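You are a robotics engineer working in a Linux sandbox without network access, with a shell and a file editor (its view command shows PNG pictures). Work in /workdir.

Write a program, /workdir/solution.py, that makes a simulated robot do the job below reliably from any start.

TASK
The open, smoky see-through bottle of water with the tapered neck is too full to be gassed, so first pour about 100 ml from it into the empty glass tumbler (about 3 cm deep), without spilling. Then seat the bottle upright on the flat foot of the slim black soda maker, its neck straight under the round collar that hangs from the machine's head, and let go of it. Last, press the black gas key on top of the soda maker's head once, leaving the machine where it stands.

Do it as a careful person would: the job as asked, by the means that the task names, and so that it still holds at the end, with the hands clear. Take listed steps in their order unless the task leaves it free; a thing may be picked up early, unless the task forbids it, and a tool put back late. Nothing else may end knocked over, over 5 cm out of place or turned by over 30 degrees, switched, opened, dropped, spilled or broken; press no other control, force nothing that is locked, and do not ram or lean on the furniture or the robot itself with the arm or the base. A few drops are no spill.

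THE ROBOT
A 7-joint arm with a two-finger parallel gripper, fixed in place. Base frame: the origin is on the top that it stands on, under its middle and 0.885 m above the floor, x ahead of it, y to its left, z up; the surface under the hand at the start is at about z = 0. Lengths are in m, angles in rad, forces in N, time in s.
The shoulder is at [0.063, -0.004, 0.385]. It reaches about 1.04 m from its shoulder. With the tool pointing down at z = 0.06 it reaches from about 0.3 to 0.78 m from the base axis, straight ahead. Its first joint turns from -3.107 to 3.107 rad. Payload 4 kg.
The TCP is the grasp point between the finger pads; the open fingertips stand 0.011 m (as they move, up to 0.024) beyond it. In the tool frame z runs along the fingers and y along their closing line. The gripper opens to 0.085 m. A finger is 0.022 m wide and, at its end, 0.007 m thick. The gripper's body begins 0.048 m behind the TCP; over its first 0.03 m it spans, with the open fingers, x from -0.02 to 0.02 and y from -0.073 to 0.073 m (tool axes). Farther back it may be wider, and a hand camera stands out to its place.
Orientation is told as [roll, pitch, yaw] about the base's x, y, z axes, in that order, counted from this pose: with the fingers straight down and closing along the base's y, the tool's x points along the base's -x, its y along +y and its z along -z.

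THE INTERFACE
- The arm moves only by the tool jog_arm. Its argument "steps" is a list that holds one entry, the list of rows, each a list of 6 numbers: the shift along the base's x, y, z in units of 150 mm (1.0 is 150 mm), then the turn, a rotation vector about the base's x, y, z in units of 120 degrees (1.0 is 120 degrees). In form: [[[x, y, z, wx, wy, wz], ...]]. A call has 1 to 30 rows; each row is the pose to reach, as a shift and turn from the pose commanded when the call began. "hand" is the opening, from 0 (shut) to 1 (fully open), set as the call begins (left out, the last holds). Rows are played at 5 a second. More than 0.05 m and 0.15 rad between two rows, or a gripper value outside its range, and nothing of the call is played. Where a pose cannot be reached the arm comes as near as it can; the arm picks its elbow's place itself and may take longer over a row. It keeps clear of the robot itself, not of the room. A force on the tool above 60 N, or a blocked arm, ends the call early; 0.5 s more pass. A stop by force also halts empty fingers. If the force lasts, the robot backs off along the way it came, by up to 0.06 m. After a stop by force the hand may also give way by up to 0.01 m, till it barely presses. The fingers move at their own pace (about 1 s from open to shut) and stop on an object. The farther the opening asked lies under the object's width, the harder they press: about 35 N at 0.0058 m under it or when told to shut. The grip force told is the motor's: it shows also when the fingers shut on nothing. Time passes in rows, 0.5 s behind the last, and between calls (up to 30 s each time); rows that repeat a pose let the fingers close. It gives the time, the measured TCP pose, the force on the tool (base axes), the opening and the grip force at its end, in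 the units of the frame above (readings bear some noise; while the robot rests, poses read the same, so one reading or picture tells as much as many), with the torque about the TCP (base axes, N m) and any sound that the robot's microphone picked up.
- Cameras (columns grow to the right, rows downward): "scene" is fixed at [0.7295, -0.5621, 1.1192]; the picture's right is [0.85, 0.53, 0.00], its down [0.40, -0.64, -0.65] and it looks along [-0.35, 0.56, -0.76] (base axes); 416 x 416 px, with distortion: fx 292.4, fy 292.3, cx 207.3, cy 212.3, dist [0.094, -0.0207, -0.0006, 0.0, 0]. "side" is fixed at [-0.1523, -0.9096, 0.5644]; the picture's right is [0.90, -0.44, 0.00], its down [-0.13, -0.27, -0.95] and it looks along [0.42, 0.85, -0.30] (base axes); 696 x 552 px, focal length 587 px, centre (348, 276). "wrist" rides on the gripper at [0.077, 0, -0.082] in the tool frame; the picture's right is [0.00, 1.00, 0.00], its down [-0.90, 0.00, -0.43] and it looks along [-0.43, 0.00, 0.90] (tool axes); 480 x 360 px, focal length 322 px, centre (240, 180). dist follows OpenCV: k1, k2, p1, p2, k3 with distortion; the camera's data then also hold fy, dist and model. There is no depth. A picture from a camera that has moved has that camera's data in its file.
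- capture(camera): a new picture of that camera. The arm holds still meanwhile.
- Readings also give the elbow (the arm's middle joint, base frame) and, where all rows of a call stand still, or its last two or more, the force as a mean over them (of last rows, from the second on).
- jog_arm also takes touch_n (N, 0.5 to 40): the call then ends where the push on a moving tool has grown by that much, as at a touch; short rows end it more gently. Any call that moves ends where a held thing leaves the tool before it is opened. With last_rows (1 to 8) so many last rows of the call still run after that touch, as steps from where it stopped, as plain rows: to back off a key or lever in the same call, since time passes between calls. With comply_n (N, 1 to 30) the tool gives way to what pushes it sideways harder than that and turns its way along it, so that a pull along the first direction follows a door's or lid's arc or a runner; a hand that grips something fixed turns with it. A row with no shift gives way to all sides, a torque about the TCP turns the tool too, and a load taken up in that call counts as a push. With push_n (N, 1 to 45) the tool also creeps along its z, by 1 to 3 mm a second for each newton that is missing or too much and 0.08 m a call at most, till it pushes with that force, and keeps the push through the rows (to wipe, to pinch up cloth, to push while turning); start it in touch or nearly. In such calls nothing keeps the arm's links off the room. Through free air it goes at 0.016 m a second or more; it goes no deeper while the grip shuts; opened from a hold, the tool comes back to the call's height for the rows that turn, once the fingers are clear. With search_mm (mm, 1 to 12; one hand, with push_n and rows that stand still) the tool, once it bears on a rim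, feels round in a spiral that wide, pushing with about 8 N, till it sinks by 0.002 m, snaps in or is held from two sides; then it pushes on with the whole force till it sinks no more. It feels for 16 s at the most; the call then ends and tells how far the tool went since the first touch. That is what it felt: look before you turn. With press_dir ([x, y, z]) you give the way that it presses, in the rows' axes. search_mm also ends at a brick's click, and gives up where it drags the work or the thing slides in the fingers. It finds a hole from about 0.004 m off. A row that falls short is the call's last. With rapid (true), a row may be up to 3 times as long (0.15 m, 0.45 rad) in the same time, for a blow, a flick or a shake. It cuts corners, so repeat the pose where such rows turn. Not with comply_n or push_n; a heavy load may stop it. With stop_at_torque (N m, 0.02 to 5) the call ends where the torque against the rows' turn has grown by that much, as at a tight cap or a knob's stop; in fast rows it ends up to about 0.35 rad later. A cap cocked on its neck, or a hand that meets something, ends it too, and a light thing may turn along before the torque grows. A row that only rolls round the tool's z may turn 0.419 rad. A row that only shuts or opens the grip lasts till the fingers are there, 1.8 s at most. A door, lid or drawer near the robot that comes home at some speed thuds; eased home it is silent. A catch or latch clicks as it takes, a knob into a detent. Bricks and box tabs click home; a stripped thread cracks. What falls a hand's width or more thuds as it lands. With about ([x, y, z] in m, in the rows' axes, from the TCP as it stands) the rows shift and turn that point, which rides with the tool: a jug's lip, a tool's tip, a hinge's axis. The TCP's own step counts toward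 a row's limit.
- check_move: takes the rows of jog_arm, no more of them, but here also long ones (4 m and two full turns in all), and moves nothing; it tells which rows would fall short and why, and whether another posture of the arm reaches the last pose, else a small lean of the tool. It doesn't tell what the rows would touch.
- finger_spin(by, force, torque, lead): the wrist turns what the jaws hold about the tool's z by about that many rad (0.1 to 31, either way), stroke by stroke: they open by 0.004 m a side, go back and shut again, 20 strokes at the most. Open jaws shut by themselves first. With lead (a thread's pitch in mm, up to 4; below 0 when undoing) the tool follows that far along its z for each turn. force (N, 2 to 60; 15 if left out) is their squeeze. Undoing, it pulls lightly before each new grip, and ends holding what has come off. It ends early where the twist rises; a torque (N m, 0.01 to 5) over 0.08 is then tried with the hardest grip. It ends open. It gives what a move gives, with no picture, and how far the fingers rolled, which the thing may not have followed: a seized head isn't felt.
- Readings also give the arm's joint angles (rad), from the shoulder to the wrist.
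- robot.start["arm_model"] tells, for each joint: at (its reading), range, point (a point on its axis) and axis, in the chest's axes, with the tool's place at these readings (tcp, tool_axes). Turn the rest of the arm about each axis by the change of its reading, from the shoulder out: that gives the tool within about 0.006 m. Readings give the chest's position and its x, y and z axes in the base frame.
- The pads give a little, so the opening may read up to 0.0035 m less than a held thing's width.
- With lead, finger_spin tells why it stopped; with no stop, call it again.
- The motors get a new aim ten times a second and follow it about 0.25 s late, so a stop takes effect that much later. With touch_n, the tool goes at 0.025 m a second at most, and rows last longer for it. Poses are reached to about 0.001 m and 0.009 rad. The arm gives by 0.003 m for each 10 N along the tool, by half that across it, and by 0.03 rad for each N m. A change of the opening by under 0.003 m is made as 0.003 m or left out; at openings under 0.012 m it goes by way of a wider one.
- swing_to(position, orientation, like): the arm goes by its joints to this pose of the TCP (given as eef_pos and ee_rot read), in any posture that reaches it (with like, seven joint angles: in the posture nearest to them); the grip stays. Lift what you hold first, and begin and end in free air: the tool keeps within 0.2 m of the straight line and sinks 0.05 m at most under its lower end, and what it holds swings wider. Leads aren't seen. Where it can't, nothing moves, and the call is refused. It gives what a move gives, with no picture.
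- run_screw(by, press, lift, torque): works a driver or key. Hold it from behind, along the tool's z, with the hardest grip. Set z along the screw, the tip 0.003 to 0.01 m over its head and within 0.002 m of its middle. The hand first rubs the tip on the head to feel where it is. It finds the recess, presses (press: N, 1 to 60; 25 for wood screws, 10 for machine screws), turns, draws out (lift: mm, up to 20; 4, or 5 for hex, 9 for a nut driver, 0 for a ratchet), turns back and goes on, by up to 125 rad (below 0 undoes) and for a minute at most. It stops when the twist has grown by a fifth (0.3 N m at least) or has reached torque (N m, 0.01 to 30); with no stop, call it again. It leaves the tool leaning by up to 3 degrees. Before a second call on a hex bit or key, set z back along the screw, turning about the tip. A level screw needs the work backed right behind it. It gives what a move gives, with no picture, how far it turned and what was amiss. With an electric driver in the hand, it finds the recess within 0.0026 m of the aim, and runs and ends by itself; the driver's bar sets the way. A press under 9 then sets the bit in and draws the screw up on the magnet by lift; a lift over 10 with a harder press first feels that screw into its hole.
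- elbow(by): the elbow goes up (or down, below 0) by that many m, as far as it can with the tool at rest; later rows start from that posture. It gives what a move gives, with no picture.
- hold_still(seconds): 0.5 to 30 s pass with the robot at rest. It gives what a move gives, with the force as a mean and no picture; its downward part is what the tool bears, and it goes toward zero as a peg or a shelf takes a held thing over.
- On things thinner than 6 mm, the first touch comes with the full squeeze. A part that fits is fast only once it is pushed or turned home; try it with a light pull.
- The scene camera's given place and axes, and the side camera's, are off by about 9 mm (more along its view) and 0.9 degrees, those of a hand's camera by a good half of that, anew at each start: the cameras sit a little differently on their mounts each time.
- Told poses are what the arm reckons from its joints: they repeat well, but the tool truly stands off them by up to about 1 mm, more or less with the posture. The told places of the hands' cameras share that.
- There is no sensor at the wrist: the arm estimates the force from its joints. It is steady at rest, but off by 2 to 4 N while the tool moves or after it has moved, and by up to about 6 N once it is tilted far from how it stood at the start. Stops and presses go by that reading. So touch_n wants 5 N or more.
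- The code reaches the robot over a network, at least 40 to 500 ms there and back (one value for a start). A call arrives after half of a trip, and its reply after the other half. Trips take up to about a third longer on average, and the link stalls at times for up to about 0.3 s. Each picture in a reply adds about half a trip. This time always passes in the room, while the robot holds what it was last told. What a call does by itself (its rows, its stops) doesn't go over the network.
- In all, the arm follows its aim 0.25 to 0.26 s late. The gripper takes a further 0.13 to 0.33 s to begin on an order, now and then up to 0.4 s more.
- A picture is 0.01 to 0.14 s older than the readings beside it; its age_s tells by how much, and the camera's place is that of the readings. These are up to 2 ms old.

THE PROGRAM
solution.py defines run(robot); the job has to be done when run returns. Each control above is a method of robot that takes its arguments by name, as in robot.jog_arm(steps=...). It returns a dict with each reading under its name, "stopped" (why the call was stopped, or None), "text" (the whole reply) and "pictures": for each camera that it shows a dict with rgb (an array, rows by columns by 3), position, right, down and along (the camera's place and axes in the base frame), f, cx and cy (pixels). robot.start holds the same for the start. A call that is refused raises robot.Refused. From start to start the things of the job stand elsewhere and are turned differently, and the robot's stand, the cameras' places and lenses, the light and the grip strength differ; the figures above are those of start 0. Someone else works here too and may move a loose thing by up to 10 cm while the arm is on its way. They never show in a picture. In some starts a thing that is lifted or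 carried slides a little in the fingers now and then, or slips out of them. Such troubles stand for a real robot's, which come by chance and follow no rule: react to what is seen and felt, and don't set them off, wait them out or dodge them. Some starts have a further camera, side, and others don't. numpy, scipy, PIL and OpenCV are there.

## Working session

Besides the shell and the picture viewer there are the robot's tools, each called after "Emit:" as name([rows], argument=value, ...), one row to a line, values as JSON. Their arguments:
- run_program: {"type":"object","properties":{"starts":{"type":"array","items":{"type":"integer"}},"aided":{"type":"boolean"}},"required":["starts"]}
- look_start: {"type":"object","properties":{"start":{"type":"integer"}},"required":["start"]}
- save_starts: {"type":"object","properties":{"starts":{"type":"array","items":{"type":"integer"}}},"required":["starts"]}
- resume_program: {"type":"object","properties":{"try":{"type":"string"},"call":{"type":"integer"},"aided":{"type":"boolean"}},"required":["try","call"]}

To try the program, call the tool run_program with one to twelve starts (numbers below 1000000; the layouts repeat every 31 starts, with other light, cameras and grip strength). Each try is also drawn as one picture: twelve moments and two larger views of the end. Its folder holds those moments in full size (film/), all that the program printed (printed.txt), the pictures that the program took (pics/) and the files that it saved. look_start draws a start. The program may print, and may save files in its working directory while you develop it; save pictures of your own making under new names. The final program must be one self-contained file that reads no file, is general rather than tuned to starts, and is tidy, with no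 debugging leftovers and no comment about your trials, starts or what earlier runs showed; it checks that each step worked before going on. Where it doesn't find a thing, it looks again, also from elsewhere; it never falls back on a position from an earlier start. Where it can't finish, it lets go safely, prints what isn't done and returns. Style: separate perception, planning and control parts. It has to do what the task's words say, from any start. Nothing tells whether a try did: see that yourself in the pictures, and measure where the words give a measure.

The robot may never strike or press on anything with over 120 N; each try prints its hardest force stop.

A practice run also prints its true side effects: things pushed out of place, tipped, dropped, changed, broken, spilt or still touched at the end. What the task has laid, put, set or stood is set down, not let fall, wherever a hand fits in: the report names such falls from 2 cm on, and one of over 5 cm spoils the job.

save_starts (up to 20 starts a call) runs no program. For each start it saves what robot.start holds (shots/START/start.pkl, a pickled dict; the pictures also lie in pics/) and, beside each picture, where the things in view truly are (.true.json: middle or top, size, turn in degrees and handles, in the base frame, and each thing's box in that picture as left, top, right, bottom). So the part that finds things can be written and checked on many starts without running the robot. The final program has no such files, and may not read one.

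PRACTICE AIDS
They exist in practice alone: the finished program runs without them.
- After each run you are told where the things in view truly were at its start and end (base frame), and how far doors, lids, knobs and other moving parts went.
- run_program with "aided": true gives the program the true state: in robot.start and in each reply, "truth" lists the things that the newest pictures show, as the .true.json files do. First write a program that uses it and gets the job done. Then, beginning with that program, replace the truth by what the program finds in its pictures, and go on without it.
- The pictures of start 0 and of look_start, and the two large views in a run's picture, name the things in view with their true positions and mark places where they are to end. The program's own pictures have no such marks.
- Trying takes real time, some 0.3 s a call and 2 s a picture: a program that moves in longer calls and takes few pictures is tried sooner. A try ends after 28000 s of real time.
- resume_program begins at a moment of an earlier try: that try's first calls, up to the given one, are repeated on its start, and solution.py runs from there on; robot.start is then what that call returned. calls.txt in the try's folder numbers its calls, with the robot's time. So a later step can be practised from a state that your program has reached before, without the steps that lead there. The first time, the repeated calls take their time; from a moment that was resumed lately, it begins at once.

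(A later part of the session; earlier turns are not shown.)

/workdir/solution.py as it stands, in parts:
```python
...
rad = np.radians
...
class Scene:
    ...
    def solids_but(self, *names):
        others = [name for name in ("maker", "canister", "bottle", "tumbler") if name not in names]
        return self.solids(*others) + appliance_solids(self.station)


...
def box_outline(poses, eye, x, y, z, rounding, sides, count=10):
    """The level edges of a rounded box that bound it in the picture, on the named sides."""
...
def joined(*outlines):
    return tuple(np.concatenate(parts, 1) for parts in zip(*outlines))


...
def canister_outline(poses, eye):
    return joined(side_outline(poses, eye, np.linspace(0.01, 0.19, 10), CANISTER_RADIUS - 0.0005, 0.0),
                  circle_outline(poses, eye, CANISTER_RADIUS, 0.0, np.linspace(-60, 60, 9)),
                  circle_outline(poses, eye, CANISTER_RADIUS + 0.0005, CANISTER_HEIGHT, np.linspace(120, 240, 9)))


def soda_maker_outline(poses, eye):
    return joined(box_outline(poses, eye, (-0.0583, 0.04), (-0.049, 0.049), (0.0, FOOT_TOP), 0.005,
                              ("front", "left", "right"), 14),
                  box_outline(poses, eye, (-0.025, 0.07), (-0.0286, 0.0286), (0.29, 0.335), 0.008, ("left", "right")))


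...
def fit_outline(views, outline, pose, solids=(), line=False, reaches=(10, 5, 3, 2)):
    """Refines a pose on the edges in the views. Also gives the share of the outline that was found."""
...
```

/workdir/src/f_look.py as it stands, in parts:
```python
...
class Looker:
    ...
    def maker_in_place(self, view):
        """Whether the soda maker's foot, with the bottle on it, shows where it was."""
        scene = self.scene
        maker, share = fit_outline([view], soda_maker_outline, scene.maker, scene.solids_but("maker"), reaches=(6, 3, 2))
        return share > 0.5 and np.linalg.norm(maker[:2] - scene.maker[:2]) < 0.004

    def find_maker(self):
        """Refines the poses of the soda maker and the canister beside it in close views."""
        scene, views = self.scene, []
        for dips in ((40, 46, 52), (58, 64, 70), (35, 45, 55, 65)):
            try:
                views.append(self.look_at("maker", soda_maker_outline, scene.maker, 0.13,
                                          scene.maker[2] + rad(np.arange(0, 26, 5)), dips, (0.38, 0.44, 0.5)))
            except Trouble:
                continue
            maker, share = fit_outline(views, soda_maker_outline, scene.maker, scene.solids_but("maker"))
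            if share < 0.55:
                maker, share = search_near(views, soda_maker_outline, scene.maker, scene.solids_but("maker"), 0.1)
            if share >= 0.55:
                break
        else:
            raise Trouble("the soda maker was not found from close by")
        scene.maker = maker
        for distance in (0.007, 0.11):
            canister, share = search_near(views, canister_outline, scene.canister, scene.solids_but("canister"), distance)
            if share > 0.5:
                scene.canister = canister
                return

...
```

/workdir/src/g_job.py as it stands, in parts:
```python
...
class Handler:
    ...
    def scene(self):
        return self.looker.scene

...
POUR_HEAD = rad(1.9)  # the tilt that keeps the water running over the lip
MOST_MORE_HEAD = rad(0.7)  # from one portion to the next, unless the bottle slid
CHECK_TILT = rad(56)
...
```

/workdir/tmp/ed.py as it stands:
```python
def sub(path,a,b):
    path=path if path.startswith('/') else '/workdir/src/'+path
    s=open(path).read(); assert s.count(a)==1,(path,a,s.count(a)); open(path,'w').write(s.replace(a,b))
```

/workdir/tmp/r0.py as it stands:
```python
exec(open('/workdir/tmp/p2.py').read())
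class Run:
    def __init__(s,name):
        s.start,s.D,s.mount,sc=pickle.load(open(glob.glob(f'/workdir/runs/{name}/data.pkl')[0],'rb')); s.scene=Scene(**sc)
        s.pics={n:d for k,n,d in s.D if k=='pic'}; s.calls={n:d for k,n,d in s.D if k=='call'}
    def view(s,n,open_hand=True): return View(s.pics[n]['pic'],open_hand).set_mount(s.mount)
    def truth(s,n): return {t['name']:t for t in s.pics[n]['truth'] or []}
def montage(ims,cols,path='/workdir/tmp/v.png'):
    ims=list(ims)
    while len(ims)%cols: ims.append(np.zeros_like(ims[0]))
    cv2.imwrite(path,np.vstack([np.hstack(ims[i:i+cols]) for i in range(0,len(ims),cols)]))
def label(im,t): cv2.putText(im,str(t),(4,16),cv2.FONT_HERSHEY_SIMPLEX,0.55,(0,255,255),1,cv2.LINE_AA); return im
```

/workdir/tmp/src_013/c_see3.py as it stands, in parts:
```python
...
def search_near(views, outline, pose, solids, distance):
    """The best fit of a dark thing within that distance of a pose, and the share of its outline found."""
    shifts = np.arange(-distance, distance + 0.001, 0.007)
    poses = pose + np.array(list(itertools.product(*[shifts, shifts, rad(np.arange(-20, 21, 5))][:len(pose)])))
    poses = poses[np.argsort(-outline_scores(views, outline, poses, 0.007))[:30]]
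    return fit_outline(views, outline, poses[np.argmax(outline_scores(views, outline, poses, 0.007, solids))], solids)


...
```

```bash
cd /workdir && cat src/c_see.py src/c_see2.py
```

```text
# ---------------------------------------------------------------------------
# Perception
# ---------------------------------------------------------------------------

def sample(image, uv):
    """The image's values at pixel places of any shape."""
    flat = np.clip(np.nan_to_num(uv.reshape(-1, 2)), -9, 9999).astype(np.float32)
    padded = np.vstack([flat, np.zeros((-len(flat) % 1000 or 1000, 2), np.float32)]).reshape(-1, 1000, 2)
    values = cv2.remap(image, padded, None, cv2.INTER_LINEAR, borderMode=cv2.BORDER_REPLICATE)
    return values.ravel()[:len(flat)].reshape(uv.shape[:-1])


def blur(image, sigma):
    return cv2.GaussianBlur(np.asarray(image, np.float32), (0, 0), sigma)


class View:
    """A picture with its camera; `mount` corrects the camera's told place and axes."""

    def __init__(self, picture, open_hand=True):
        self.rgb = blur(picture["rgb"], 0.6)
        self.grey = self.rgb.mean(2) + 8.0
        self.told_eye = np.array(picture["position"], float)
        self.told_axes = turn(rotvec_of(np.column_stack([picture[k] for k in ("right", "down", "along")])))
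        self.focal = np.array([picture["f"], picture.get("fy", picture["f"])])
        self.centre = np.array([picture["cx"], picture["cy"]]) - 0.5
        self.dist = picture.get("dist", np.zeros(5))
        self.clear = np.zeros(self.grey.shape, np.float32)
        self.clear[3:-3, 3:-3] = 1
        if open_hand:
            height, width = self.grey.shape
            self.clear[int(0.6 * height):, :int(0.32 * width)] = 0
            self.clear[int(0.6 * height):, int(0.68 * width):] = 0
        self.logs = {}
        self.set_mount(np.zeros(6))

    def set_mount(self, mount):
        self.eye = self.told_eye + self.told_axes @ mount[:3]
        self.axes = self.told_axes @ turn(mount[3:])
        return self

    def relative_to(self, origin, axes):
        """The same view in another frame."""
        other = copy.copy(self)
        other.eye, other.axes = (self.eye - origin) @ axes, axes.T @ self.axes
        return other

    def log_colours(self, sigma):
        if sigma not in self.logs:
            self.logs[sigma] = cv2.split(np.log(blur(self.rgb, sigma) + 8.0))
        return self.logs[sigma]

    def project(self, points):
        local = (points - self.eye) @ self.axes
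        xy = np.clip(local[..., :2] / np.maximum(local[..., 2:], 1e-4), -1.6, 1.6)
        if np.any(self.dist):
            square = (xy ** 2).sum(-1, keepdims=True)
            xy = xy * (1 + square * (self.dist[0] + square * self.dist[1]))
        return xy * self.focal + self.centre

    def on_plane(self, uv, z=0.0):
        """Where pixels of a camera without distortion lie on a level plane."""
        rays = np.c_[(uv - self.centre) / self.focal, np.ones(len(uv))] @ self.axes.T
        return self.eye + rays * (z - self.eye[2]) / rays[:, 2:]

    def shows(self, points, solids=()):
        """Which points lie in the picture, behind neither the fingers nor one of the solids."""
        shown = (sample(self.clear, self.project(points)) > 0.99) & ((points - self.eye) @ self.axes[:, 2] > 0.02)
        if len(solids) and shown.any():
            share = np.linspace(0.02, 0.98, 50)[:, None, None]
            shown[shown] = (distance_to(solids, self.eye + share * (points[shown] - self.eye)) > 0.003).all(0)
        return shown


def table_grid(step, z=0.0):
    """Points of a level plane over all that the arm can reach, rows along y."""
    x, y = np.meshgrid(np.arange(-0.7, 1.25, step), np.arange(-1.15, 1.15, step))
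    return np.dstack([x, y, np.full(x.shape, z)])


def match_edges(view, points, normals, reach, line=False, image=None):
    """Looks across an outline for steps from dark to light, or for a thin dark line.

    Gives the pixel found for each point, the outline's normal there and the contrast.
    """
    uv = view.project(points)
    across = unit(view.project(points + 1e-4 * normals) - uv)
    along = across[:, ::-1] * [1, -1]
    steps = np.arange(-reach - 2, reach + 2.1, 0.5)
    spots = uv[:, None] + steps[:, None] * across[:, None]
    image = view.grey if image is None else image
    profile = sum(sample(image, spots + side * along[:, None]) for side in (-1, 0, 1)) / 3
    if line:
        response = np.minimum(profile[:, :-8], profile[:, 8:]) - profile[:, 4:-4]
        response = ndimage.gaussian_filter1d(response, 1.0, axis=1)
    else:
        response = profile[:, 6:-2] - profile[:, 2:-6]
    steps, rows = steps[4:-4], np.arange(len(uv))
    best = np.clip((response * np.exp(-0.5 * (steps / reach) ** 2)).argmax(1), 1, len(steps) - 2)
    before, peak, after = (response[rows, best + k] for k in (-1, 0, 1))
    shift = steps[best] + 0.5 * np.clip(0.5 * (before - after) / np.minimum(before - 2 * peak + after, -1e-6), -1, 1)
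    contrast = np.where(peak >= 0.9 * np.maximum(before, after), peak / profile[rows, best + 4], 0.0)
    return uv + shift[:, None] * across, across, contrast


# Outlines. Each takes poses (n, 2 or 3) and the camera's place, and gives points
# (n, m, 3), their outward normals and which of them are on the outline from there.

def sight_normals(points, tangents, outward, eye):
    normals = unit(np.cross(tangents, points - eye))
    return normals * np.sign((normals * outward).sum(-1, keepdims=True))


def circle_outline(poses, eye, radius, z, degrees):
    """Part of a level circle; 0 degrees is the side toward the camera."""
    toward = np.arctan2(eye[1] - poses[:, 1:2], eye[0] - poses[:, :1])
    outward = heading(toward + rad(degrees))
    points = np.c_[poses[:, :2], np.broadcast_to(z, len(poses))][:, None] + np.reshape(radius, (-1, 1, 1)) * outward
    return points, sight_normals(points, np.cross(UP, outward), outward, eye), np.ones(outward.shape[:2], bool)


def side_outline(poses, eye, z, radius, slope):
    """The two flanks of an upright round thing."""
    z, radius, slope = (np.tile(v, 2) for v in np.broadcast_arrays(z, radius, slope))
    dx, dy = eye[0] - poses[:, :1], eye[1] - poses[:, 1:2]
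    cosine = (radius + slope * (eye[2] - z)) / np.hypot(dx, dy)
    outward = heading(np.arctan2(dy, dx) + np.repeat([1, -1], len(z) // 2) * np.arccos(np.clip(cosine, -1, 1)))
    points = np.c_[poses[:, :2], np.zeros(len(poses))][:, None] + radius[:, None] * outward + z[:, None] * UP
    return points, unit(outward - slope[:, None] * UP), np.abs(cosine) < 0.9


def box_outline(poses, eye, x, y, z, rounding, sides, count=10):
    """The level edges of a rounded box that bound it in the picture, on the named sides."""
    points, tangents, outward = [], [], []
    share = np.linspace(0.08, 0.92, count)
    local_eye = (eye - on_table(poses[0])) @ turn(poses[0, 2] * UP)
    for side in sides:
        axis, sign = {"front": (0, -1), "back": (0, 1), "right": (1, -1), "left": (1, 1)}[side]
        face, span = (x, y)[axis][(sign + 1) // 2], (y, x)[axis]
        edge = np.empty((count, 3))
        edge[:, axis], edge[:, 1 - axis] = face - sign * rounding, span[0] + share * np.ptp(span)
        edge[:, 2] = z[0] + rounding if sign * (local_eye[axis] - face) > 0 else z[1] - rounding
        points.append(edge)
        tangents.append(np.tile(np.eye(3)[1 - axis], (count, 1)))
        outward.append(np.tile(sign * np.eye(3)[axis], (count, 1)))
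    spin = turn(poses[:, 2:] * UP).transpose(0, 2, 1)
    points = np.vstack(points) @ spin + np.c_[poses[:, :2], np.zeros(len(poses))][:, None]
    normals = sight_normals(points, np.vstack(tangents) @ spin, np.vstack(outward) @ spin, eye)
    return points + rounding * normals, normals, np.ones(points.shape[:2], bool)


def joined(*outlines):
    return tuple(np.concatenate(parts, 1) for parts in zip(*outlines))


def bottle_outline(poses, eye):
    """Low down, the water's edge shows more than the faint wall around it."""
    z = np.r_[np.linspace(0.01, 0.13, 10), np.linspace(0.144, 0.184, 5), np.linspace(0.196, 0.217, 4)]
    radius = bottle_radius(z) - np.interp(z, [0.0, 0.13, 0.2], [BOTTLE_WALL, 0.0007, 0.0003])
    return joined(side_outline(poses, eye, z, radius, bottle_slope(z)),
                  circle_outline(poses, eye, BODY_RADIUS - BOTTLE_WALL, BOTTLE_WALL, np.linspace(-60, 60, 7)),
                  circle_outline(poses, eye, NECK_RADIUS, BOTTLE_HEIGHT, np.linspace(125, 235, 5)))


def tumbler_outline(poses, eye):
    """The rim, a thin dark line; from low down and far off only its two ends show."""
    degrees = np.arange(0, 360, 6)
    points, normals, _ = circle_outline(poses, eye, RIM_RADIUS, TUMBLER_HEIGHT - 0.001, degrees)
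    plain = (unit(eye - points)[..., 2] > 0.55) | (np.linalg.norm(eye - points, axis=-1) < 0.17)
    return points, normals, plain | (np.abs(np.sin(rad(degrees))) > 0.6)


def canister_outline(poses, eye):
    return joined(side_outline(poses, eye, np.linspace(0.01, 0.19, 10), CANISTER_RADIUS - 0.0005, 0.0),
                  circle_outline(poses, eye, CANISTER_RADIUS, 0.0, np.linspace(-60, 60, 9)),
                  circle_outline(poses, eye, CANISTER_RADIUS + 0.0005, CANISTER_HEIGHT, np.linspace(120, 240, 9)))


def soda_maker_outline(poses, eye):
    return joined(box_outline(poses, eye, (-0.0583, 0.04), (-0.049, 0.049), (0.0, FOOT_TOP), 0.005,
                              ("front", "left", "right"), 14),
                  box_outline(poses, eye, (-0.025, 0.07), (-0.0286, 0.0286), (0.29, 0.335), 0.008, ("left", "right")))


def outline_scores(views, outline, poses, width, solids=()):
    """How much darker than its surroundings the thing would be at each of the poses, from 0 to 1."""
    total, count = np.zeros(len(poses)), np.zeros(len(poses))
    for view in views:
        light = np.log(blur(view.grey, 1.0))
        for part in np.array_split(np.arange(len(poses)), len(poses) // 4000 + 1):
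            points, normals, used = outline(poses[part], view.eye)
            used &= view.shows(points, solids)
            step = (sample(light, view.project(points + width * normals))
                    - sample(light, view.project(points - width * normals)))
            total[part] += (np.clip(step / 0.5, -1, 1) * used).sum(1)
            count[part] += used.sum(1)
    return total / (count + 0.4 * points.shape[1])


def fit_outline(views, outline, pose, solids=(), line=False, reaches=(10, 5, 3, 2)):
    """Refines a pose on the edges in the views. Also gives the share of the outline that was found."""
    start, spread = np.array(pose, float), np.array([0.02, 0.02, 0.1])[:len(pose)]
    pose = start

    def misses(guess):
        gaps = [((view.project(outline(guess[None], view.eye)[0][0, used]) - found) * across).sum(1)
                for view, used, found, across in matches]
        return np.concatenate(gaps + [0.3 * (guess - start) / spread])

    for reach in reaches:
        matches, expected = [], 0
        for view in views:
            points, normals, used = (part[0] for part in outline(pose[None], view.eye))
            used = np.flatnonzero(used & view.shows(points, solids))
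            if len(used):
                found, across, contrast = match_edges(view, points[used], normals[used], reach, line)
                good = contrast > 0.05
                matches.append((view, used[good], found[good], across[good]))
                expected += len(used)
        fit = least_squares(misses, pose, loss="cauchy", f_scale=max(0.5, reach / 5), x_scale=spread)
        pose = fit.x
    return pose, (np.abs(fit.fun[:-len(pose)]) < 1.2).sum() / max(expected, 15)


# The hand camera's mount.

FINGER_EDGES = [((-0.006, 0.0427, 0.0105), (0.004, 0.0427, 0.0105), (0, -1, 0)),
                ((-0.011, 0.0427, -0.018), (-0.011, 0.0427, 0.002), (0, -1, 0)),
                ((0.0095, 0.0435, 0.0075), (0.0095, 0.0475, 0.0075), (1, 0, 1))]


def finger_view(pictures):
    """The mean of the pictures, in which only the open fingers stay sharp, as a view in the tool's frame."""
    axes = turn([0.0, -CAMERA_DIP, 0.0]) @ turn([0.0, 0.0, np.pi / 2])
    view = View(dict(pictures[0], rgb=np.mean([picture["rgb"] for picture in pictures], 0),
                     position=CAMERA_PLACE, right=axes[:, 0], down=axes[:, 1], along=axes[:, 2]))
    view.grey = np.maximum(view.rgb[..., 0] - view.rgb[..., 2], 0) + 20
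    points, normals = [], []
    for mirror in ([1, 1, 1], [1, -1, 1]):
        for a, b, outward in np.array(FINGER_EDGES) * mirror:
            points.append(np.linspace(a, b, 6))
            normals.append(sight_normals(points[-1], b - a, outward, view.eye))
    return view, np.vstack(points), np.vstack(normals)


def table_picture(view, grid):
    """The table's grain as seen from straight above, and where the view shows it."""
    uv = view.project(grid)
    wooden = (view.rgb[..., 0] - view.rgb[..., 2] > 0.4 * view.grey) & (view.grey > 60)
    shown = view.shows(grid) & (sample(np.float32(wooden), uv) > 0.5) & (np.linalg.norm(grid - view.eye, axis=2) < 1)
    light = sample(np.log(view.grey), uv)
    grain = np.clip(128 + 600 * (blur(light, 0.8) - blur(light, 6)), 0, 255)
    return np.uint8(grain), cv2.erode(np.uint8(shown), np.ones((15, 15)))


def table_tracks(views, gate, levels, step=0.002):
    """Pixels that show the same spot of the table in two views."""
    grid = table_grid(step)
    pictures, tracks = [table_picture(view, grid) for view in views], []
    flow = dict(winSize=(21, 21), maxLevel=levels)
    for (one, (a, shown_a)), (other, (b, shown_b)) in itertools.combinations(zip(views, pictures), 2):
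        both = shown_a & shown_b
        spots = cv2.goodFeaturesToTrack(a, 40, 0.08, 10, mask=both, blockSize=9) if both.sum() > 500 else None
        if spots is None:
            continue
        there, found, _ = cv2.calcOpticalFlowPyrLK(a, b, spots, None, **flow)
        back, found_back, _ = cv2.calcOpticalFlowPyrLK(b, a, there, None, **flow)
        good = ((found & found_back > 0) & (np.linalg.norm(back - spots, axis=2) < 0.3)
                & (np.linalg.norm(there - spots, axis=2) < gate))[:, 0]
        if good.sum() > 3:
            places = [grid[0, 0] + step * np.c_[uv[good, 0], np.zeros(good.sum())] for uv in (spots, there)]
            tracks.append((one, one.project(places[0]), other, other.project(places[1])))
    return tracks


def calibrate_mount(pictures, mount=None):
    """How the hand's camera truly sits, from the table's grain and the open fingers' edges."""
    views = [View(picture) for picture in pictures]
    fingers, points, normals = finger_view(pictures)
    spread = np.repeat([0.005, 0.008], 3)

    def misses(guess):
        for view in views + [fingers]:
            view.set_mount(guess)
        gaps = [(one.on_plane(a) - other.on_plane(b))[:, :2].ravel() / 0.0008 for one, a, other, b in tracks]
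        edges = ((fingers.project(points) - found) * across).sum(1) * (contrast > 0.15) / (0.25 * reach)
        return np.concatenate(gaps + [edges, guess / spread])

    stages = [(14, 2, 40), (4, 1, 10), (2, 0, 3)] if mount is None else [(3, 0, 5), (2, 0, 3)]
    mount = np.zeros(6) if mount is None else mount
    for gate, levels, reach in stages:
        for view in views + [fingers]:
            view.set_mount(mount)
        tracks = table_tracks(views, gate, levels)
        found, across, contrast = match_edges(fingers, points, normals, reach)
        for loss in ("soft_l1", "cauchy"):
            mount = least_squares(misses, mount, loss=loss, x_scale=spread).x
    return mount


# The bottle close up: its see-through wall shows as a faint, sharp edge against anything,
# and its water as bluer than what lies around it.

def colour_steps(view, points, normals, sigma, shifts=(0.0,)):
    """The change of the logarithm of each colour outward across an outline, and so many pixels beyond it."""
    uv = view.project(points)
    across = unit(view.project(points + 1e-4 * normals) - uv)
    return [np.stack([sample(channel, uv + (shift + 1.5 * sigma) * across)
                      - sample(channel, uv + (shift - 1.5 * sigma) * across)
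                      for channel in view.log_colours(sigma)], -1) for shift in shifts]


def mean_shown(view, values, points, used):
    used = used & view.shows(points)
    return (values * used).sum(1) / (used.sum(1) + 0.1 * used.shape[1])


def glass_scores(view, outline, sigma, contrast, strictness):
    """How much there is an edge of that contrast on each outline, and none just outside of it."""
    points, normals, used = outline
    millimetre = 0.001 * view.focal[0] / np.linalg.norm(points.mean((0, 1)) - view.eye)
    shifts = np.r_[0.0, 3.3 * sigma + millimetre * np.arange(3)]
    edge, *beyond = np.linalg.norm(colour_steps(view, points, normals, sigma, shifts), axis=-1)
    values = np.minimum(edge / contrast, 1) - strictness * np.minimum(np.max(beyond, 0) / 0.15, 1)
    return mean_shown(view, values, points, used)


def water_scores(view, outline, sigma):
    """How much each outline bounds water."""
    points, normals, used = outline
    steps, = colour_steps(view, points, normals, sigma)
    warmer = np.clip((steps[..., 0] - steps[..., 2]) / 0.15, -0.3, 1)
    return mean_shown(view, (warmer + np.minimum(np.linalg.norm(steps, axis=-1) / 0.3, 1)) / 2, points, used)


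def glass_outline(eyes, lowest):
    """The flanks and the shoulder of the bottle in its own frame, for each place of the camera in that frame."""
    body = np.linspace(lowest, SHOULDER_HEIGHT - 0.001, int((SHOULDER_HEIGHT - lowest) / 0.009) + 5)
    z = np.r_[body, np.linspace(SHOULDER_HEIGHT + 0.001, 0.187, 12), np.linspace(0.193, 0.219, 6)]
    flanks = side_outline(np.zeros((len(eyes), 2)), eyes.T[..., None], z, bottle_radius(z) - 0.0002, bottle_slope(z))
    share = np.linspace(0.15, 0.85, 5)[:, None]
    outward = np.hstack([unit((flanks[0][:, k - 1, None] * (1 - share) + flanks[0][:, k, None] * share) * [1, 1, 0])
                         for k in (len(body), len(body) + len(z))])
    shoulder = SHOULDER_HEIGHT * UP + (BODY_RADIUS - 0.0002) * outward
    return joined(flanks, (shoulder, sight_normals(shoulder, np.cross(UP, outward), outward, eyes[:, None]),
                           np.ones(outward.shape[:2], bool)))


def shore_scores(view, places, levels, sigma, sides=(180, 0)):
    """How much the water's far (180) and near (0) shore show at these places and levels."""
    return np.mean([water_scores(view, circle_outline(places, view.eye, bottle_radius(levels) - BOTTLE_WALL, levels,
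                                                      side + np.linspace(-60, 60, 27)), sigma) for side in sides], 0)


def best_guess(scores, guesses, step, sigmas):
    """Climbs from a grid of guesses to the best score, on ever sharper pictures."""
    rng = np.random.default_rng(0)
    for sigma, keep, size in zip(sigmas, (60, 40, 20, 10), (1.0, 0.7, 0.4, 0.25)):
        best = guesses[np.argsort(-scores(guesses, sigma))[:keep]]
        guesses = np.vstack([best, np.repeat(best, 30, 0) + rng.normal(0, size * np.array(step), (30 * keep, len(step)))])
    final = scores(guesses, sigmas[-1])
    return guesses[np.argmax(final)], final.max()


def find_standing(view, near, level):
    """The place of the bottle within 0.03 m of `near` even before dark things, or None. The level may be None."""
    def shores(places, sigma):
        return shore_scores(view, places, np.full(len(places), level), sigma)

    def scores(places, sigma):
        bases = np.c_[places, np.zeros(len(places))]
        points, normals, used = glass_outline(view.eye - bases, 0.06)
        inner = BODY_RADIUS - BOTTLE_WALL
        flanks = side_outline(places, view.eye, np.linspace(0.008, 0.07, 10), inner, 0.0)
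        bottom = circle_outline(places, view.eye, inner, 0.0035, np.linspace(-65, 65, 14))
        return (glass_scores(view, (points + bases[:, None], normals, used), sigma, 0.1, 0.75)
                + water_scores(view, flanks, sigma) + water_scores(view, bottom, sigma)
                + (0.0 if level is None else shores(places, sigma))) / 4

    shifts = np.arange(-0.03, 0.0301, 0.0015)
    place, score = best_guess(scores, near + np.array(list(itertools.product(shifts, shifts))), [0.001, 0.001],
                              (2.0, 1.5, 1.0, 1.0))
    if level is None:
        level = water_level([(view, place)])
        return None if level is None else find_standing(view, place, level)
    return place if score > 0.36 and shores(place[None], 1.0)[0] > 0.45 else None


def find_held(view, height, level):
    """How the bottle has shifted (ahead, left, up, lean ahead, lean left) at the TCP, and the score of that.

    The view's frame is that of the bottle as it is thought to be held. For a tilted bottle the level is None.
    """
    def scores(shifts, sigma):
        axes = turn(np.c_[-shifts[:, 4], shifts[:, 3], np.zeros(len(shifts))])
        bases, back = shifts[:, :3] + height * (UP - axes[:, :, 2]), axes.transpose(0, 2, 1)
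        points, normals, used = glass_outline(((view.eye - bases)[:, None] @ axes)[:, 0], 0.106)
        score = glass_scores(view, (points @ back + bases[:, None], normals @ back, used), sigma, 0.2, 0.5)
        if level is not None:
            surface = bases + level * axes[:, :, 2]
            score += 0.35 * shore_scores(view, surface, surface[:, 2], sigma, sides=(180,))
        unmoved = np.exp(-0.5 * ((shifts / [0.003, 0.002, 0.002, 0.03, 0.01]) ** 2).sum(1))
        return score + 0.04 * unmoved - 0.02 * ((shifts / [0.015, 0.001, 0.03, 0.12, 0.01]) ** 2).sum(1)

    shifts = itertools.product(np.arange(-0.018, 0.0241, 0.003), [0.0], np.arange(-0.039, 0.0091, 0.0015),
                               np.arange(-0.4, 0.401, 0.02), [0.0])
    return best_guess(scores, np.array(list(shifts)), [0.001, 0.0005, 0.001, 0.012, 0.005], (3.0, 2.0, 1.2, 1.2))


def water_level(sightings, sides=(180, 0)):
    """The water's level from views of the upright bottle, each with the bottle's place; None if unclear."""
    levels = np.arange(0.045, 0.19, 0.00025)
    scores = np.mean([shore_scores(view, np.tile(xy, (len(levels), 1)), levels, 1.2, sides)
                      for view, xy in sightings], 0)
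    scores = ndimage.gaussian_filter1d(scores, 1.5)
    peak = np.maximum(scores - 0.8 * scores.max(), 0)
    if scores.max() < 0.38 or np.ptp(levels[peak > 0]) > 0.016:
        return None
    return np.average(levels, weights=peak)


def rim_missing(view, place, solids, base, axes):
    """Whether the tumbler's rim fails to show within 0.008 m of its place, beside a bottle with that base and axes."""
    points, _, used = (part[0] for part in tumbler_outline(place[None], view.eye))
    x, y, z = ((view.eye + np.linspace(0, 1, 60)[:, None, None] * (points - view.eye) - base) @ axes).T
    used &= view.shows(points, solids) & ~((np.hypot(x, y) < bottle_radius(z) + 0.0015) & (z < BOTTLE_HEIGHT)).any(1)
    if used.sum() < 8:
        return False
    shifts = np.array(list(itertools.product(np.arange(-0.008, 0.0081, 0.001), repeat=2)))
    points, normals, _ = (part[:, used] for part in tumbler_outline(place + shifts, view.eye))
    light = np.log(view.grey)
    inside, *line, outside = (sample(light, view.project(points + across * normals))
                              for across in (-0.003, -0.0005, 0.0, 0.0005, 0.003))
    score = np.clip((np.minimum(inside, outside) - np.min(line, 0)) / 0.2, 0, 1).mean(1).max()
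    return score < np.interp(used.sum(), [8, 24], [0.75, 0.55])
```

```bash
cd /workdir && cat src/c_see3.py; cat tmp/w2.py; cat tmp/ed.py; ls; ls runs 2>/dev/null | tail -15
```

```text
# Finding the things anywhere on the table.

# Level patches of the drinks station, as (height, x span, y span, weight): dark tops weigh
# more than zero, and the free room about them, through which the table or floor shows, less.
STATION_PATCHES = [(0.41, (-0.11, 0.13), (0.085, 0.31), 2.0), (0.41, (-0.2, -0.15), (0.0, 0.3), -0.5),
                   (0.41, (0.16, 0.2), (0.08, 0.45), -1.0), (0.41, (-0.1, 0.1), (-0.22, -0.16), -0.5),
                   (0.34, (-0.02, 0.11), (-0.02, 0.02), 1.0), (0.34, (-0.33, -0.13), (0.49, 0.64), 1.0),
                   (0.22, (-0.025, 0.035), (-0.14, -0.08), 1.0), (0.22, (-0.03, 0.08), (-0.2, -0.175), -0.7),
                   (0.0, (-0.05, 0.0), (-0.035, 0.035), 1.0), (0.0, (-0.03, 0.04), (-0.14, -0.08), 1.0),
                   (0.0, (-0.3, -0.1), (-0.18, 0.04), -1.5)]
CANISTER_BAY = (0.005, -0.111, 0.0)


def darkness_maps(views, z, step):
    """Per view, how dark a level plane looks, from -1 (like the table) to 1; NaN where unseen."""
    grid, bright = table_grid(step, z), np.percentile([view.rgb[..., 0] for view in views], 80)
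    return np.array([np.where(view.shows(grid), sample(np.clip((0.5 - view.rgb[..., 0] / bright) / 0.15, -1, 1),
                                                       view.project(grid)), np.nan) for view in views])


def station_outline(poses, eye):
    """The soda maker with its neighbours, the canister and the ice maker's lid."""
    bay = poses[:, :2] + (turn(poses[:, 2:] * UP) @ CANISTER_BAY)[:, :2]
    return joined(soda_maker_outline(poses, eye), canister_outline(bay, eye),
                  box_outline(poses, eye, (-0.1215, 0.1375), (0.072, 0.325), (0.41, 0.41), 0.0, ("front", "right", "back")))


def find_station(views, step=0.01):
    """The rough pose of the soda maker among its neighbours, or None."""
    layers, margin = {}, 80
    for z in {patch[0] for patch in STATION_PATCHES}:
        maps = darkness_maps(views, z, step)
        layers[z] = np.pad(np.float32(np.nansum(maps, 0) / (np.isfinite(maps).sum(0) + 0.3)), margin)
    grid, peaks = table_grid(step), []
    rows, columns = grid.shape[:2]
    for yaw in np.arange(-np.pi, np.pi, rad(4)):
        score = np.zeros((rows, columns), np.float32)
        for z, x, y, weight in STATION_PATCHES:
            probes = list(itertools.product(np.linspace(*x, 3), np.linspace(*y, 4), [0.0]))
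            for dx, dy, _ in np.rint(placed(probes, (0.0, 0.0, yaw)) / step).astype(int) + margin:
                score += weight / len(probes) * layers[z][dy:dy + rows, dx:dx + columns]
        peaks.append((score.max(), *grid.reshape(-1, 3)[score.argmax(), :2], yaw))
    fits = []
    while peaks and len(fits) < 4:
        pose = np.array(max(peaks)[1:])
        peaks = [peak for peak in peaks if abs(wrap(peak[3] - pose[2])) > 0.15]
        for width, spread in ((0.012, [0.012, 0.012, 0.04]), (0.005, [0.004, 0.004, 0.013])):
            poses = pose + np.array(list(itertools.product(range(-3, 4), repeat=3))) * spread
            scores = outline_scores(views, station_outline, poses, width)
            pose = poses[np.argmax(scores)]
        fits.append((scores.max(), *pose))
    score, *pose = max(fits)
    return fit_outline(views, station_outline, pose, reaches=(4, 3, 2))[0] if score > 0.33 else None


def search_near(views, outline, pose, solids, distance):
    """The best fit of a dark thing within that distance of a pose, and the share of its outline found."""
    shifts = np.arange(-distance, distance + 0.001, 0.007)
    poses = pose + np.array(list(itertools.product(*[shifts, shifts, rad(np.arange(-20, 21, 5))][:len(pose)])))
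    poses = poses[np.argsort(-outline_scores(views, outline, poses, 0.007))[:30]]
    return fit_outline(views, outline, poses[np.argmax(outline_scores(views, outline, poses, 0.007, solids))], solids)


def open_places(grid, solids, radius):
    """Where on the table a thing of this radius can stand within the arm's reach."""
    spots = grid * [1, 1, 0] + 0.01 * UP
    return (distance_to(list(solids) + STAND_SOLIDS, spots) > radius) & (np.linalg.norm(spots, axis=-1) < 0.9)


def best_places(places, scores, least, count=3):
    """The places with the highest scores that lie well apart."""
    chosen = []
    for k in np.argsort(-scores)[:2000]:
        if scores[k] > least and all(np.linalg.norm(places[k] - other) > 0.05 for other in chosen):
            chosen.append(places[k])
    return chosen[:count]


def bottle_candidates(views, solids, step=0.006):
    """Likely places of the bottle, the best first."""
    grid = table_grid(step)
    maps = np.concatenate([darkness_maps(views, z, step) for z in (0.03, 0.1)])
    dark = (np.nansum(maps, 0) > -0.4 * np.isfinite(maps).sum(0)) & open_places(grid, solids, BODY_RADIUS - 0.008)
    places = grid[dark][:, :2]
    if not len(places):
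        return []
    return best_places(places, outline_scores(views, bottle_outline, places, 0.007), 0.2)


def tumbler_candidates(views, solids, step=0.002):
    """Likely places of the tumbler, whose rim is a thin dark ring, the best first."""
    grid = table_grid(step, TUMBLER_HEIGHT - 0.001)
    offsets = np.rint(heading(rad(np.arange(0, 360, 7.5)))[:, :2] * RIM_RADIUS / step).astype(int).reshape(6, -1, 2)
    ridge, count = np.zeros(grid.shape[:2], np.float32), np.zeros(grid.shape[:2], np.float32)
    for view in views:
        size = 2 * int(1.0 / max(view.eye[2] - TUMBLER_HEIGHT, 0.2)) + 3
        closed = cv2.morphologyEx(view.grey, cv2.MORPH_CLOSE, np.ones((size, size)))
        shown = view.shows(grid) & (np.linalg.norm(grid - view.eye, axis=2) < 0.85)
        ridge += shown * sample(np.minimum((1 - view.grey / closed) / 0.25, 1), view.project(grid))
        count += shown
    ridge = ridge / np.maximum(count, 1)
    ridge = cv2.dilate(ridge, np.ones((2, 2))) - blur(ridge, 4)
    sectors = np.sort([np.mean([np.roll(ridge, (-dy, -dx), (0, 1)) for dx, dy in sector], 0) for sector in offsets], 0)
    free = open_places(grid, solids, TUMBLER_RADIUS - 0.008)
    return best_places(grid[free][:, :2], sectors[:5].mean(0)[free], 0.12)


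exec(open('/workdir/tmp/r0.py').read())
ims=[]
for name in sys.argv[1:]:
    R=Run(name); L=open(f'/workdir/runs/{name}/log.txt').read()
    import re
    n0=int(re.findall(r'#(\d+) .*seconds',L)[-1])
    best=None
    for n in sorted(R.pics):
        if n<=n0: continue
        v=R.view(n); T=R.truth(n).get('tumbler')
        if not T: continue
        c=np.array(T['centre']); pts=c[:2][None]
        ring=circle_outline(pts,v.eye,0.04,0.02,np.arange(0,360,30))[0][0]
        sh=v.shows(ring).mean(); d=np.linalg.norm(v.eye-c)
        B=R.truth(n).get('soda bottle'); hid=0
        if B: hid=1-v.shows(ring,bottle_solids(B['centre'][:2])).mean()
        s=sh-d-hid
        if best is None or s>best[0]: best=(s,n,c)
    _,n,c=best; v=R.view(n); uv=v.project(c); d=np.linalg.norm(v.eye-c); half=int(0.07*322/d); k=200/half
    im=np.clip(255*(np.asarray(R.pics[n]['pic']['rgb'])/255.)**0.6,0,255).astype(np.uint8)[...,::-1]
    M=np.array([[k,0,200-k*uv[0]],[0,k,200-k*uv[1]]]); im=cv2.warpAffine(im,M,(400,400),flags=cv2.INTER_CUBIC)
    for z,col in ((0.0,(255,255,255)),(0.02,(0,0,255)),(0.03,(0,255,0)),(0.04,(255,0,0))):
        p=v.project(circle_outline(c[None,:2],v.eye,0.037,z,np.arange(0,360,20))[0][0])
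        for q in p: cv2.circle(im,tuple(np.int32(np.rint(M@np.r_[q,1]))),1,col,-1)
    ims.append(label(im,f'{name} {n}'))
montage(ims,3)
def sub(path,a,b):
    path=path if path.startswith('/') else '/workdir/src/'+path
    s=open(path).read(); assert s.count(a)==1,(path,a,s.count(a)); open(path,'w').write(s.replace(a,b))
build.py
pics
runs
shots
solution.py
src
start0
tmp
017_start50
018_start47
018_start50
018_start62
018_start69
019_start63
019_start64
019_start65
019_start67
019_start70
019_start71
019_start72
019_start73
019_start75
019_start76
```

```bash
cd /workdir && cp -r src tmp/src_019 && python - <<'EOF'
exec(open('/workdir/tmp/ed.py').read())
sub('g_job.py','MOST_MORE_HEAD = rad(0.7)','MOST_MORE_HEAD = rad(0.5)')
sub('c_see2.py','''        guesses = np.vstack([best, np.repeat(best, 30, 0) + rng.normal(0, size * np.array(step), (30 * keep, len(step)))])
''','''        scatter = rng.normal(0, size * np.array(step), (30 * keep, len(step)))
        guesses = np.vstack([best, np.repeat(best, 30, 0) + scatter])
''')
sub('c_see3.py','''    return joined(soda_maker_outline(poses, eye), canister_outline(bay, eye),
                  box_outline(poses, eye, (-0.1215, 0.1375), (0.072, 0.325), (0.41, 0.41), 0.0, ("front", "right", "back")))
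''','''    lid = box_outline(poses, eye, (-0.1215, 0.1375), (0.072, 0.325), (0.41, 0.41), 0.0, ("front", "right", "back"))
    return joined(soda_maker_outline(poses, eye), canister_outline(bay, eye), lid)
''')
sub('f_look.py','''        maker, share = fit_outline([view], soda_maker_outline, scene.maker, scene.solids_but("maker"), reaches=(6, 3, 2))
''','''        maker, share = fit_outline([view], soda_maker_outline, scene.maker, scene.solids_but("maker"),
                                   reaches=(6, 3, 2))
''')
sub('f_look.py','''            canister, share = search_near(views, canister_outline, scene.canister, scene.solids_but("canister"), distance)
''','''            canister, share = search_near(views, canister_outline, scene.canister, scene.solids_but("canister"),
                                          distance)
''')
EOF
python build.py && awk 'length>120' solution.py; wc -l solution.py; python -m pyflakes solution.py 2>&1 | head; cat tmp/r0.py; cat tmp/log.py; ls runs/019_start63 runs/019_start63/pics | head -40; cat tmp/B.py
```

```text
1908 solution.py
python3.13: No module named pyflakes
exec(open('/workdir/tmp/p2.py').read())
class Run:
    def __init__(s,name):
        s.start,s.D,s.mount,sc=pickle.load(open(glob.glob(f'/workdir/runs/{name}/data.pkl')[0],'rb')); s.scene=Scene(**sc)
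        s.pics={n:d for k,n,d in s.D if k=='pic'}; s.calls={n:d for k,n,d in s.D if k=='call'}
    def view(s,n,open_hand=True): return View(s.pics[n]['pic'],open_hand).set_mount(s.mount)
    def truth(s,n): return {t['name']:t for t in s.pics[n]['truth'] or []}
def montage(ims,cols,path='/workdir/tmp/v.png'):
    ims=list(ims)
    while len(ims)%cols: ims.append(np.zeros_like(ims[0]))
    cv2.imwrite(path,np.vstack([np.hstack(ims[i:i+cols]) for i in range(0,len(ims),cols)]))
def label(im,t): cv2.putText(im,str(t),(4,16),cv2.FONT_HERSHEY_SIMPLEX,0.55,(0,255,255),1,cv2.LINE_AA); return im


# ---- dev logging (not part of the final program)
import pickle, time, traceback, functools
_LOG = open("log.txt", "w")
_DATA = []
_STATE = dict(depth=0, clock=0.0, truth=None)
np.set_printoptions(precision=4, suppress=True, linewidth=200)


def _log(*a):
    print("%6.1f" % _STATE["clock"], "  " * _STATE["depth"], *a, file=_LOG, flush=True)


def _short(v):
    if isinstance(v, np.ndarray):
        return str(np.round(v, 4).tolist()) if v.size <= 7 else f"<{v.shape}>"
    if isinstance(v, (tuple, list)):
        return "(" + ", ".join(_short(x) for x in v[:4]) + ")"
    if isinstance(v, Grip):
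        return "Grip(%.4f %.1f %.4f)" % (v.height, np.degrees(v.pitch), v.ahead)
    if isinstance(v, Goals):
        return "Goals(%d, %.1f)" % (len(v.places), (v.risks + v.costs).min())
    if isinstance(v, Carry):
        return f"Carry({'here ' if v.before is None else ''}{_short(v.places[0])}->{_short(v.places[-1])} cost {v.cost:.1f})"
    if isinstance(v, (float, np.floating)):
        return "%.4f" % v
    if callable(v):
        return getattr(v, "__name__", "?")
    if isinstance(v, (View, Job, Looker, Driver, Space, Scene)):
        return ""
    return str(v)[:80]


def _wrap(owner, name, enter=True):
    f = owner[name] if isinstance(owner, dict) else getattr(owner, name)

    @functools.wraps(f)
    def g(*a, **k):
        args = " ".join(_short(x) for x in a if not isinstance(x, list)) + " " + " ".join(f"{n}={_short(x)}" for n, x in k.items())
        if enter:
            _log(">", name, args)
        _STATE["depth"] += 1
        t = time.process_time()
        try:
            r = f(*a, **k)
        except Exception as e:
            _STATE["depth"] -= 1
            _log("!", name, type(e).__name__, e)
            if not isinstance(e, Trouble):
                _log(traceback.format_exc())
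            raise
        _STATE["depth"] -= 1
        if r is not None or not enter:
            _log("<", name, "" if enter else args, "=", _short(r), "cpu %.1f" % (time.process_time() - t))
        return r
    if isinstance(owner, dict):
        owner[name] = g
    else:
        setattr(owner, name, g)


for _c in (Job, Handler, Looker):
    for _n, _f in list(vars(_c).items()):
        if callable(_f) and not _n.startswith("__") and _n not in ("view", "held_view", "move", "move_checked", "standing_place", "check_tumbler", "forget_water"):
            _wrap(_c, _n, _n not in ("plan", "held_shift", "held_level", "check_grip", "locate_bottle", "locate_tumbler", "maker_in_place"))
for _n in ("find_station", "water_level", "search_near", "fit_outline", "bottle_candidates", "tumbler_candidates", "calibrate_mount", "find_standing", "find_held", "rim_missing"):
    _wrap(globals(), _n, False)


def _truth(reply):
    t = reply.get("truth")
    if not t:
        return None
    return t


_call0, _picture0 = Driver._call, Driver.picture


def _call(self, control, **arguments):
    stop = _call0(self, control, **arguments)
    r = self.reading
    _STATE["clock"] = r["clock"]
    _STATE["calls"] = _STATE.get("calls", 0) + 1
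    opts = {k: v for k, v in arguments.items() if k not in ("steps", "position", "orientation", "like")}
    _log(". #%d" % _STATE["calls"], "swing" if "like" in arguments else "rows %d" % len(arguments["steps"][0]) if "steps" in arguments else "", opts or "",
         "tcp", _short(self.tcp), "F", np.round(r["contact_force"], 1).tolist(), "op %.4f" % r["opening"], "STOP " + str(stop)[:90] if stop else "",
         "gf %.0f" % r["grip_force"], "HEARD " + str(r.get("heard")) if r.get("heard") else "")
    _DATA.append(("call", _STATE["calls"], {k: v for k, v in r.items() if k != "pictures"}))
    return stop


def _picture(self, camera="wrist"):
    reply = self.robot.capture(camera=camera)
    _STATE["calls"] = _STATE.get("calls", 0) + 1
    pic = reply["pictures"][camera]
    truth = reply.get("truth")
    _DATA.append(("pic", _STATE["calls"], dict(pic=pic, tcp=self.tcp, axes=self.axes, truth=truth, camera=camera, grip=getattr(_STATE.get("job"), "grip", None).__dict__ if getattr(_STATE.get("job"), "grip", None) else None)))
    note = ""
    if truth:
        for t in (truth if isinstance(truth, list) else []):
            if t.get("name") in ("soda bottle", "tumbler"):
                note += f" {t['name']} {t.get('centre')} {t.get('tilt') or ''}"
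    _log(". #%d picture" % _STATE["calls"], camera, note)
    return pic


Driver._call, Driver.picture = _call, _picture
_init0 = Job.__init__


def _init(self, robot):
    _init0(self, robot)
    _STATE["job"] = self


Job.__init__ = _init
_run0 = run


def run(robot):
    try:
        _run0(robot)
    except Exception:
        _log(traceback.format_exc())
        print(traceback.format_exc()[-400:])
    finally:
        job = _STATE.get("job")
        _log("scene", job.scene)
        pickle.dump((robot.start, _DATA, job.looker.mount, dict(vars(job.scene))), open("data.pkl", "wb"))
runs/019_start63:
calls.txt
data.pkl
film
film.png
log.txt
pics
printed.txt
solution.py

runs/019_start63/pics:
000_scene.json
000_scene.png
000_wrist.json
000_wrist.png
004_wrist.json
004_wrist.png
006_wrist.json
006_wrist.png
009_wrist.json
009_wrist.png
011_wrist.json
011_wrist.png
014_wrist.json
014_wrist.png
016_wrist.json
016_wrist.png
020_wrist.json
020_wrist.png
023_wrist.json
023_wrist.png
028_wrist.json
028_wrist.png
032_wrist.json
032_wrist.png
034_wrist.json
034_wrist.png
039_wrist.json
039_wrist.png
042_wrist.json
"""brief summary of runs: events and perception errors against the truth"""
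exec(open('/workdir/tmp/r0.py').read())
import re,os
for pat in sys.argv[1:]:
  for d in sorted(glob.glob('/workdir/runs/'+pat)):
    name=os.path.basename(d); R=Run(name); L=open(d+'/log.txt').read().split('\n')
    print('==',name,open(d+'/printed.txt').read().strip()[:300],'end %s'%L[-2][:7])
    n=None; errs=[]; lv=[]; grasps=0; minsc=[]; est=None; swings=0; hl=[]; HL=[]
    for line in L:
        m=re.search(r'#(\d+) picture',line)
        if m: n=int(m.group(1))
        swings+=' swing ' in line
        m=re.search(r'< (search_near bottle_outline|find_standing).*= \(\[ *([-0-9.]+), ([-0-9.]+)\], ([-0-9.]+)\)',line)
        if m: est=np.array([float(m.group(2)),float(m.group(3))]); how=m.group(1)[0]+m.group(4)[:4]
        m=re.search(r'< find_standing.*= \[ *([-0-9.]+), ([-0-9.]+)\]',line)
        if m: est=np.array([float(m.group(1)),float(m.group(2))]); how='fs'
        if '< locate_bottle' in line:
            T=R.truth(n).get('soda bottle')
            if 'False' in line: print('  ',line[:7],'#%d bottle NOT located'%n,how,T and T['centre'])
            elif T:
                e=np.linalg.norm(est-T['centre'][:2])*1000; errs.append(e)
                if e>3.2: print('  ',line[:7],'#%d bottle err %.1f'%(n,e),how)
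        m=re.search(r'< water_level .*= ([0-9.]+)',line)
        if m and 'sides' in line: hl.append(float(m.group(1)))
        elif m and (not lv or abs(lv[-1]-float(m.group(1)))>0.004): lv.append(float(m.group(1)))
        elif m: lv[-1]=float(m.group(1))
        if '< held_level' in line and 'None' in line: print(line)
        if '> pour_portions' in line and hl: HL.append(hl); hl=[]
        m=re.search(r'< find_held +([0-9.]+) (\S+) += \(\[(.*)\], ([-0-9.]+)\)',line)
        if m:
            s=np.array(eval(m.group(3))); minsc.append(float(m.group(4))); p=R.pics[n]; g=Grip(**p['grip']); T=R.truth(n).get('soda bottle'); note=''
            if T:
                base,axes=g.frame(p['tcp'],p['axes']); ax=turn([-s[4],s[3],0]); c=s[:3]+g.height*(UP-ax[:,2])+0.111*ax[:,2]
                e=(c-(np.array(T['centre'])-base)@axes)*1000; dt=np.degrees(np.arccos(min(1,(axes@ax[:,2])[2])))-T['tilt']
                if np.abs(e).max()>3 or abs(dt)>3: note='ERR %s %.0fdeg'%(np.round(e,1),dt)
            if note or (np.abs(s[[0,2,3]])>[0.0025,0.0025,0.052]).any(): print('  ',line[:7],'#%d shift'%n,np.round(s[[0,2]]*1000,1),'%.1fdeg'%np.degrees(s[3]),m.group(4)[:4],note)
        grasps+='> grasp' in line
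        if re.search(r'! (check_grip|grasp|look_at|_search|survey|move|tilt|line_up|find_maker)|rim_missing.*True|maker_in_place.*False|locate_tumbler.*False|Traceback',line) or ('STOP' in line and "'touch_n': 6.0" not in line) or ('HEARD' in line and 'touch_n\': 26' not in line): print('  ',re.sub(' +',' ',line)[:190])
        if '> survey' in line and float(line[:7])>1: print('  ',line[:7],'survey again')
    T={}
    for k in sorted(R.pics):
        t=R.truth(k).get('tumbler')
        if t and 'tumbler' in T and t['centre']!=T['tumbler']['centre']: print('   #%d tumbler moved'%k,T['tumbler']['centre'],t['centre'])
        T.update(R.truth(k))
    fin=''
    if 'soda maker stand' in T: fin='seat off %.1f maker err %.1f'%(1000*np.linalg.norm(np.subtract(T['soda bottle']['centre'][:2],T['soda maker stand']['top'][:2])),1000*np.linalg.norm(R.scene.maker[:2]-T['soda maker stand']['top'][:2]))
    print('   levels',lv,'poured',[round(water_volume(lv[0])-water_volume(l)) for l in lv[1:]],'in hand',[[round((h[0]-x)*4072) for x in h[1:]] for h in HL+[hl]],'grasps',grasps,'swings',swings,'bottle err max %.1f'%max(errs or [0]),'held min %.2f'%min(minsc or [0]),fin)
```

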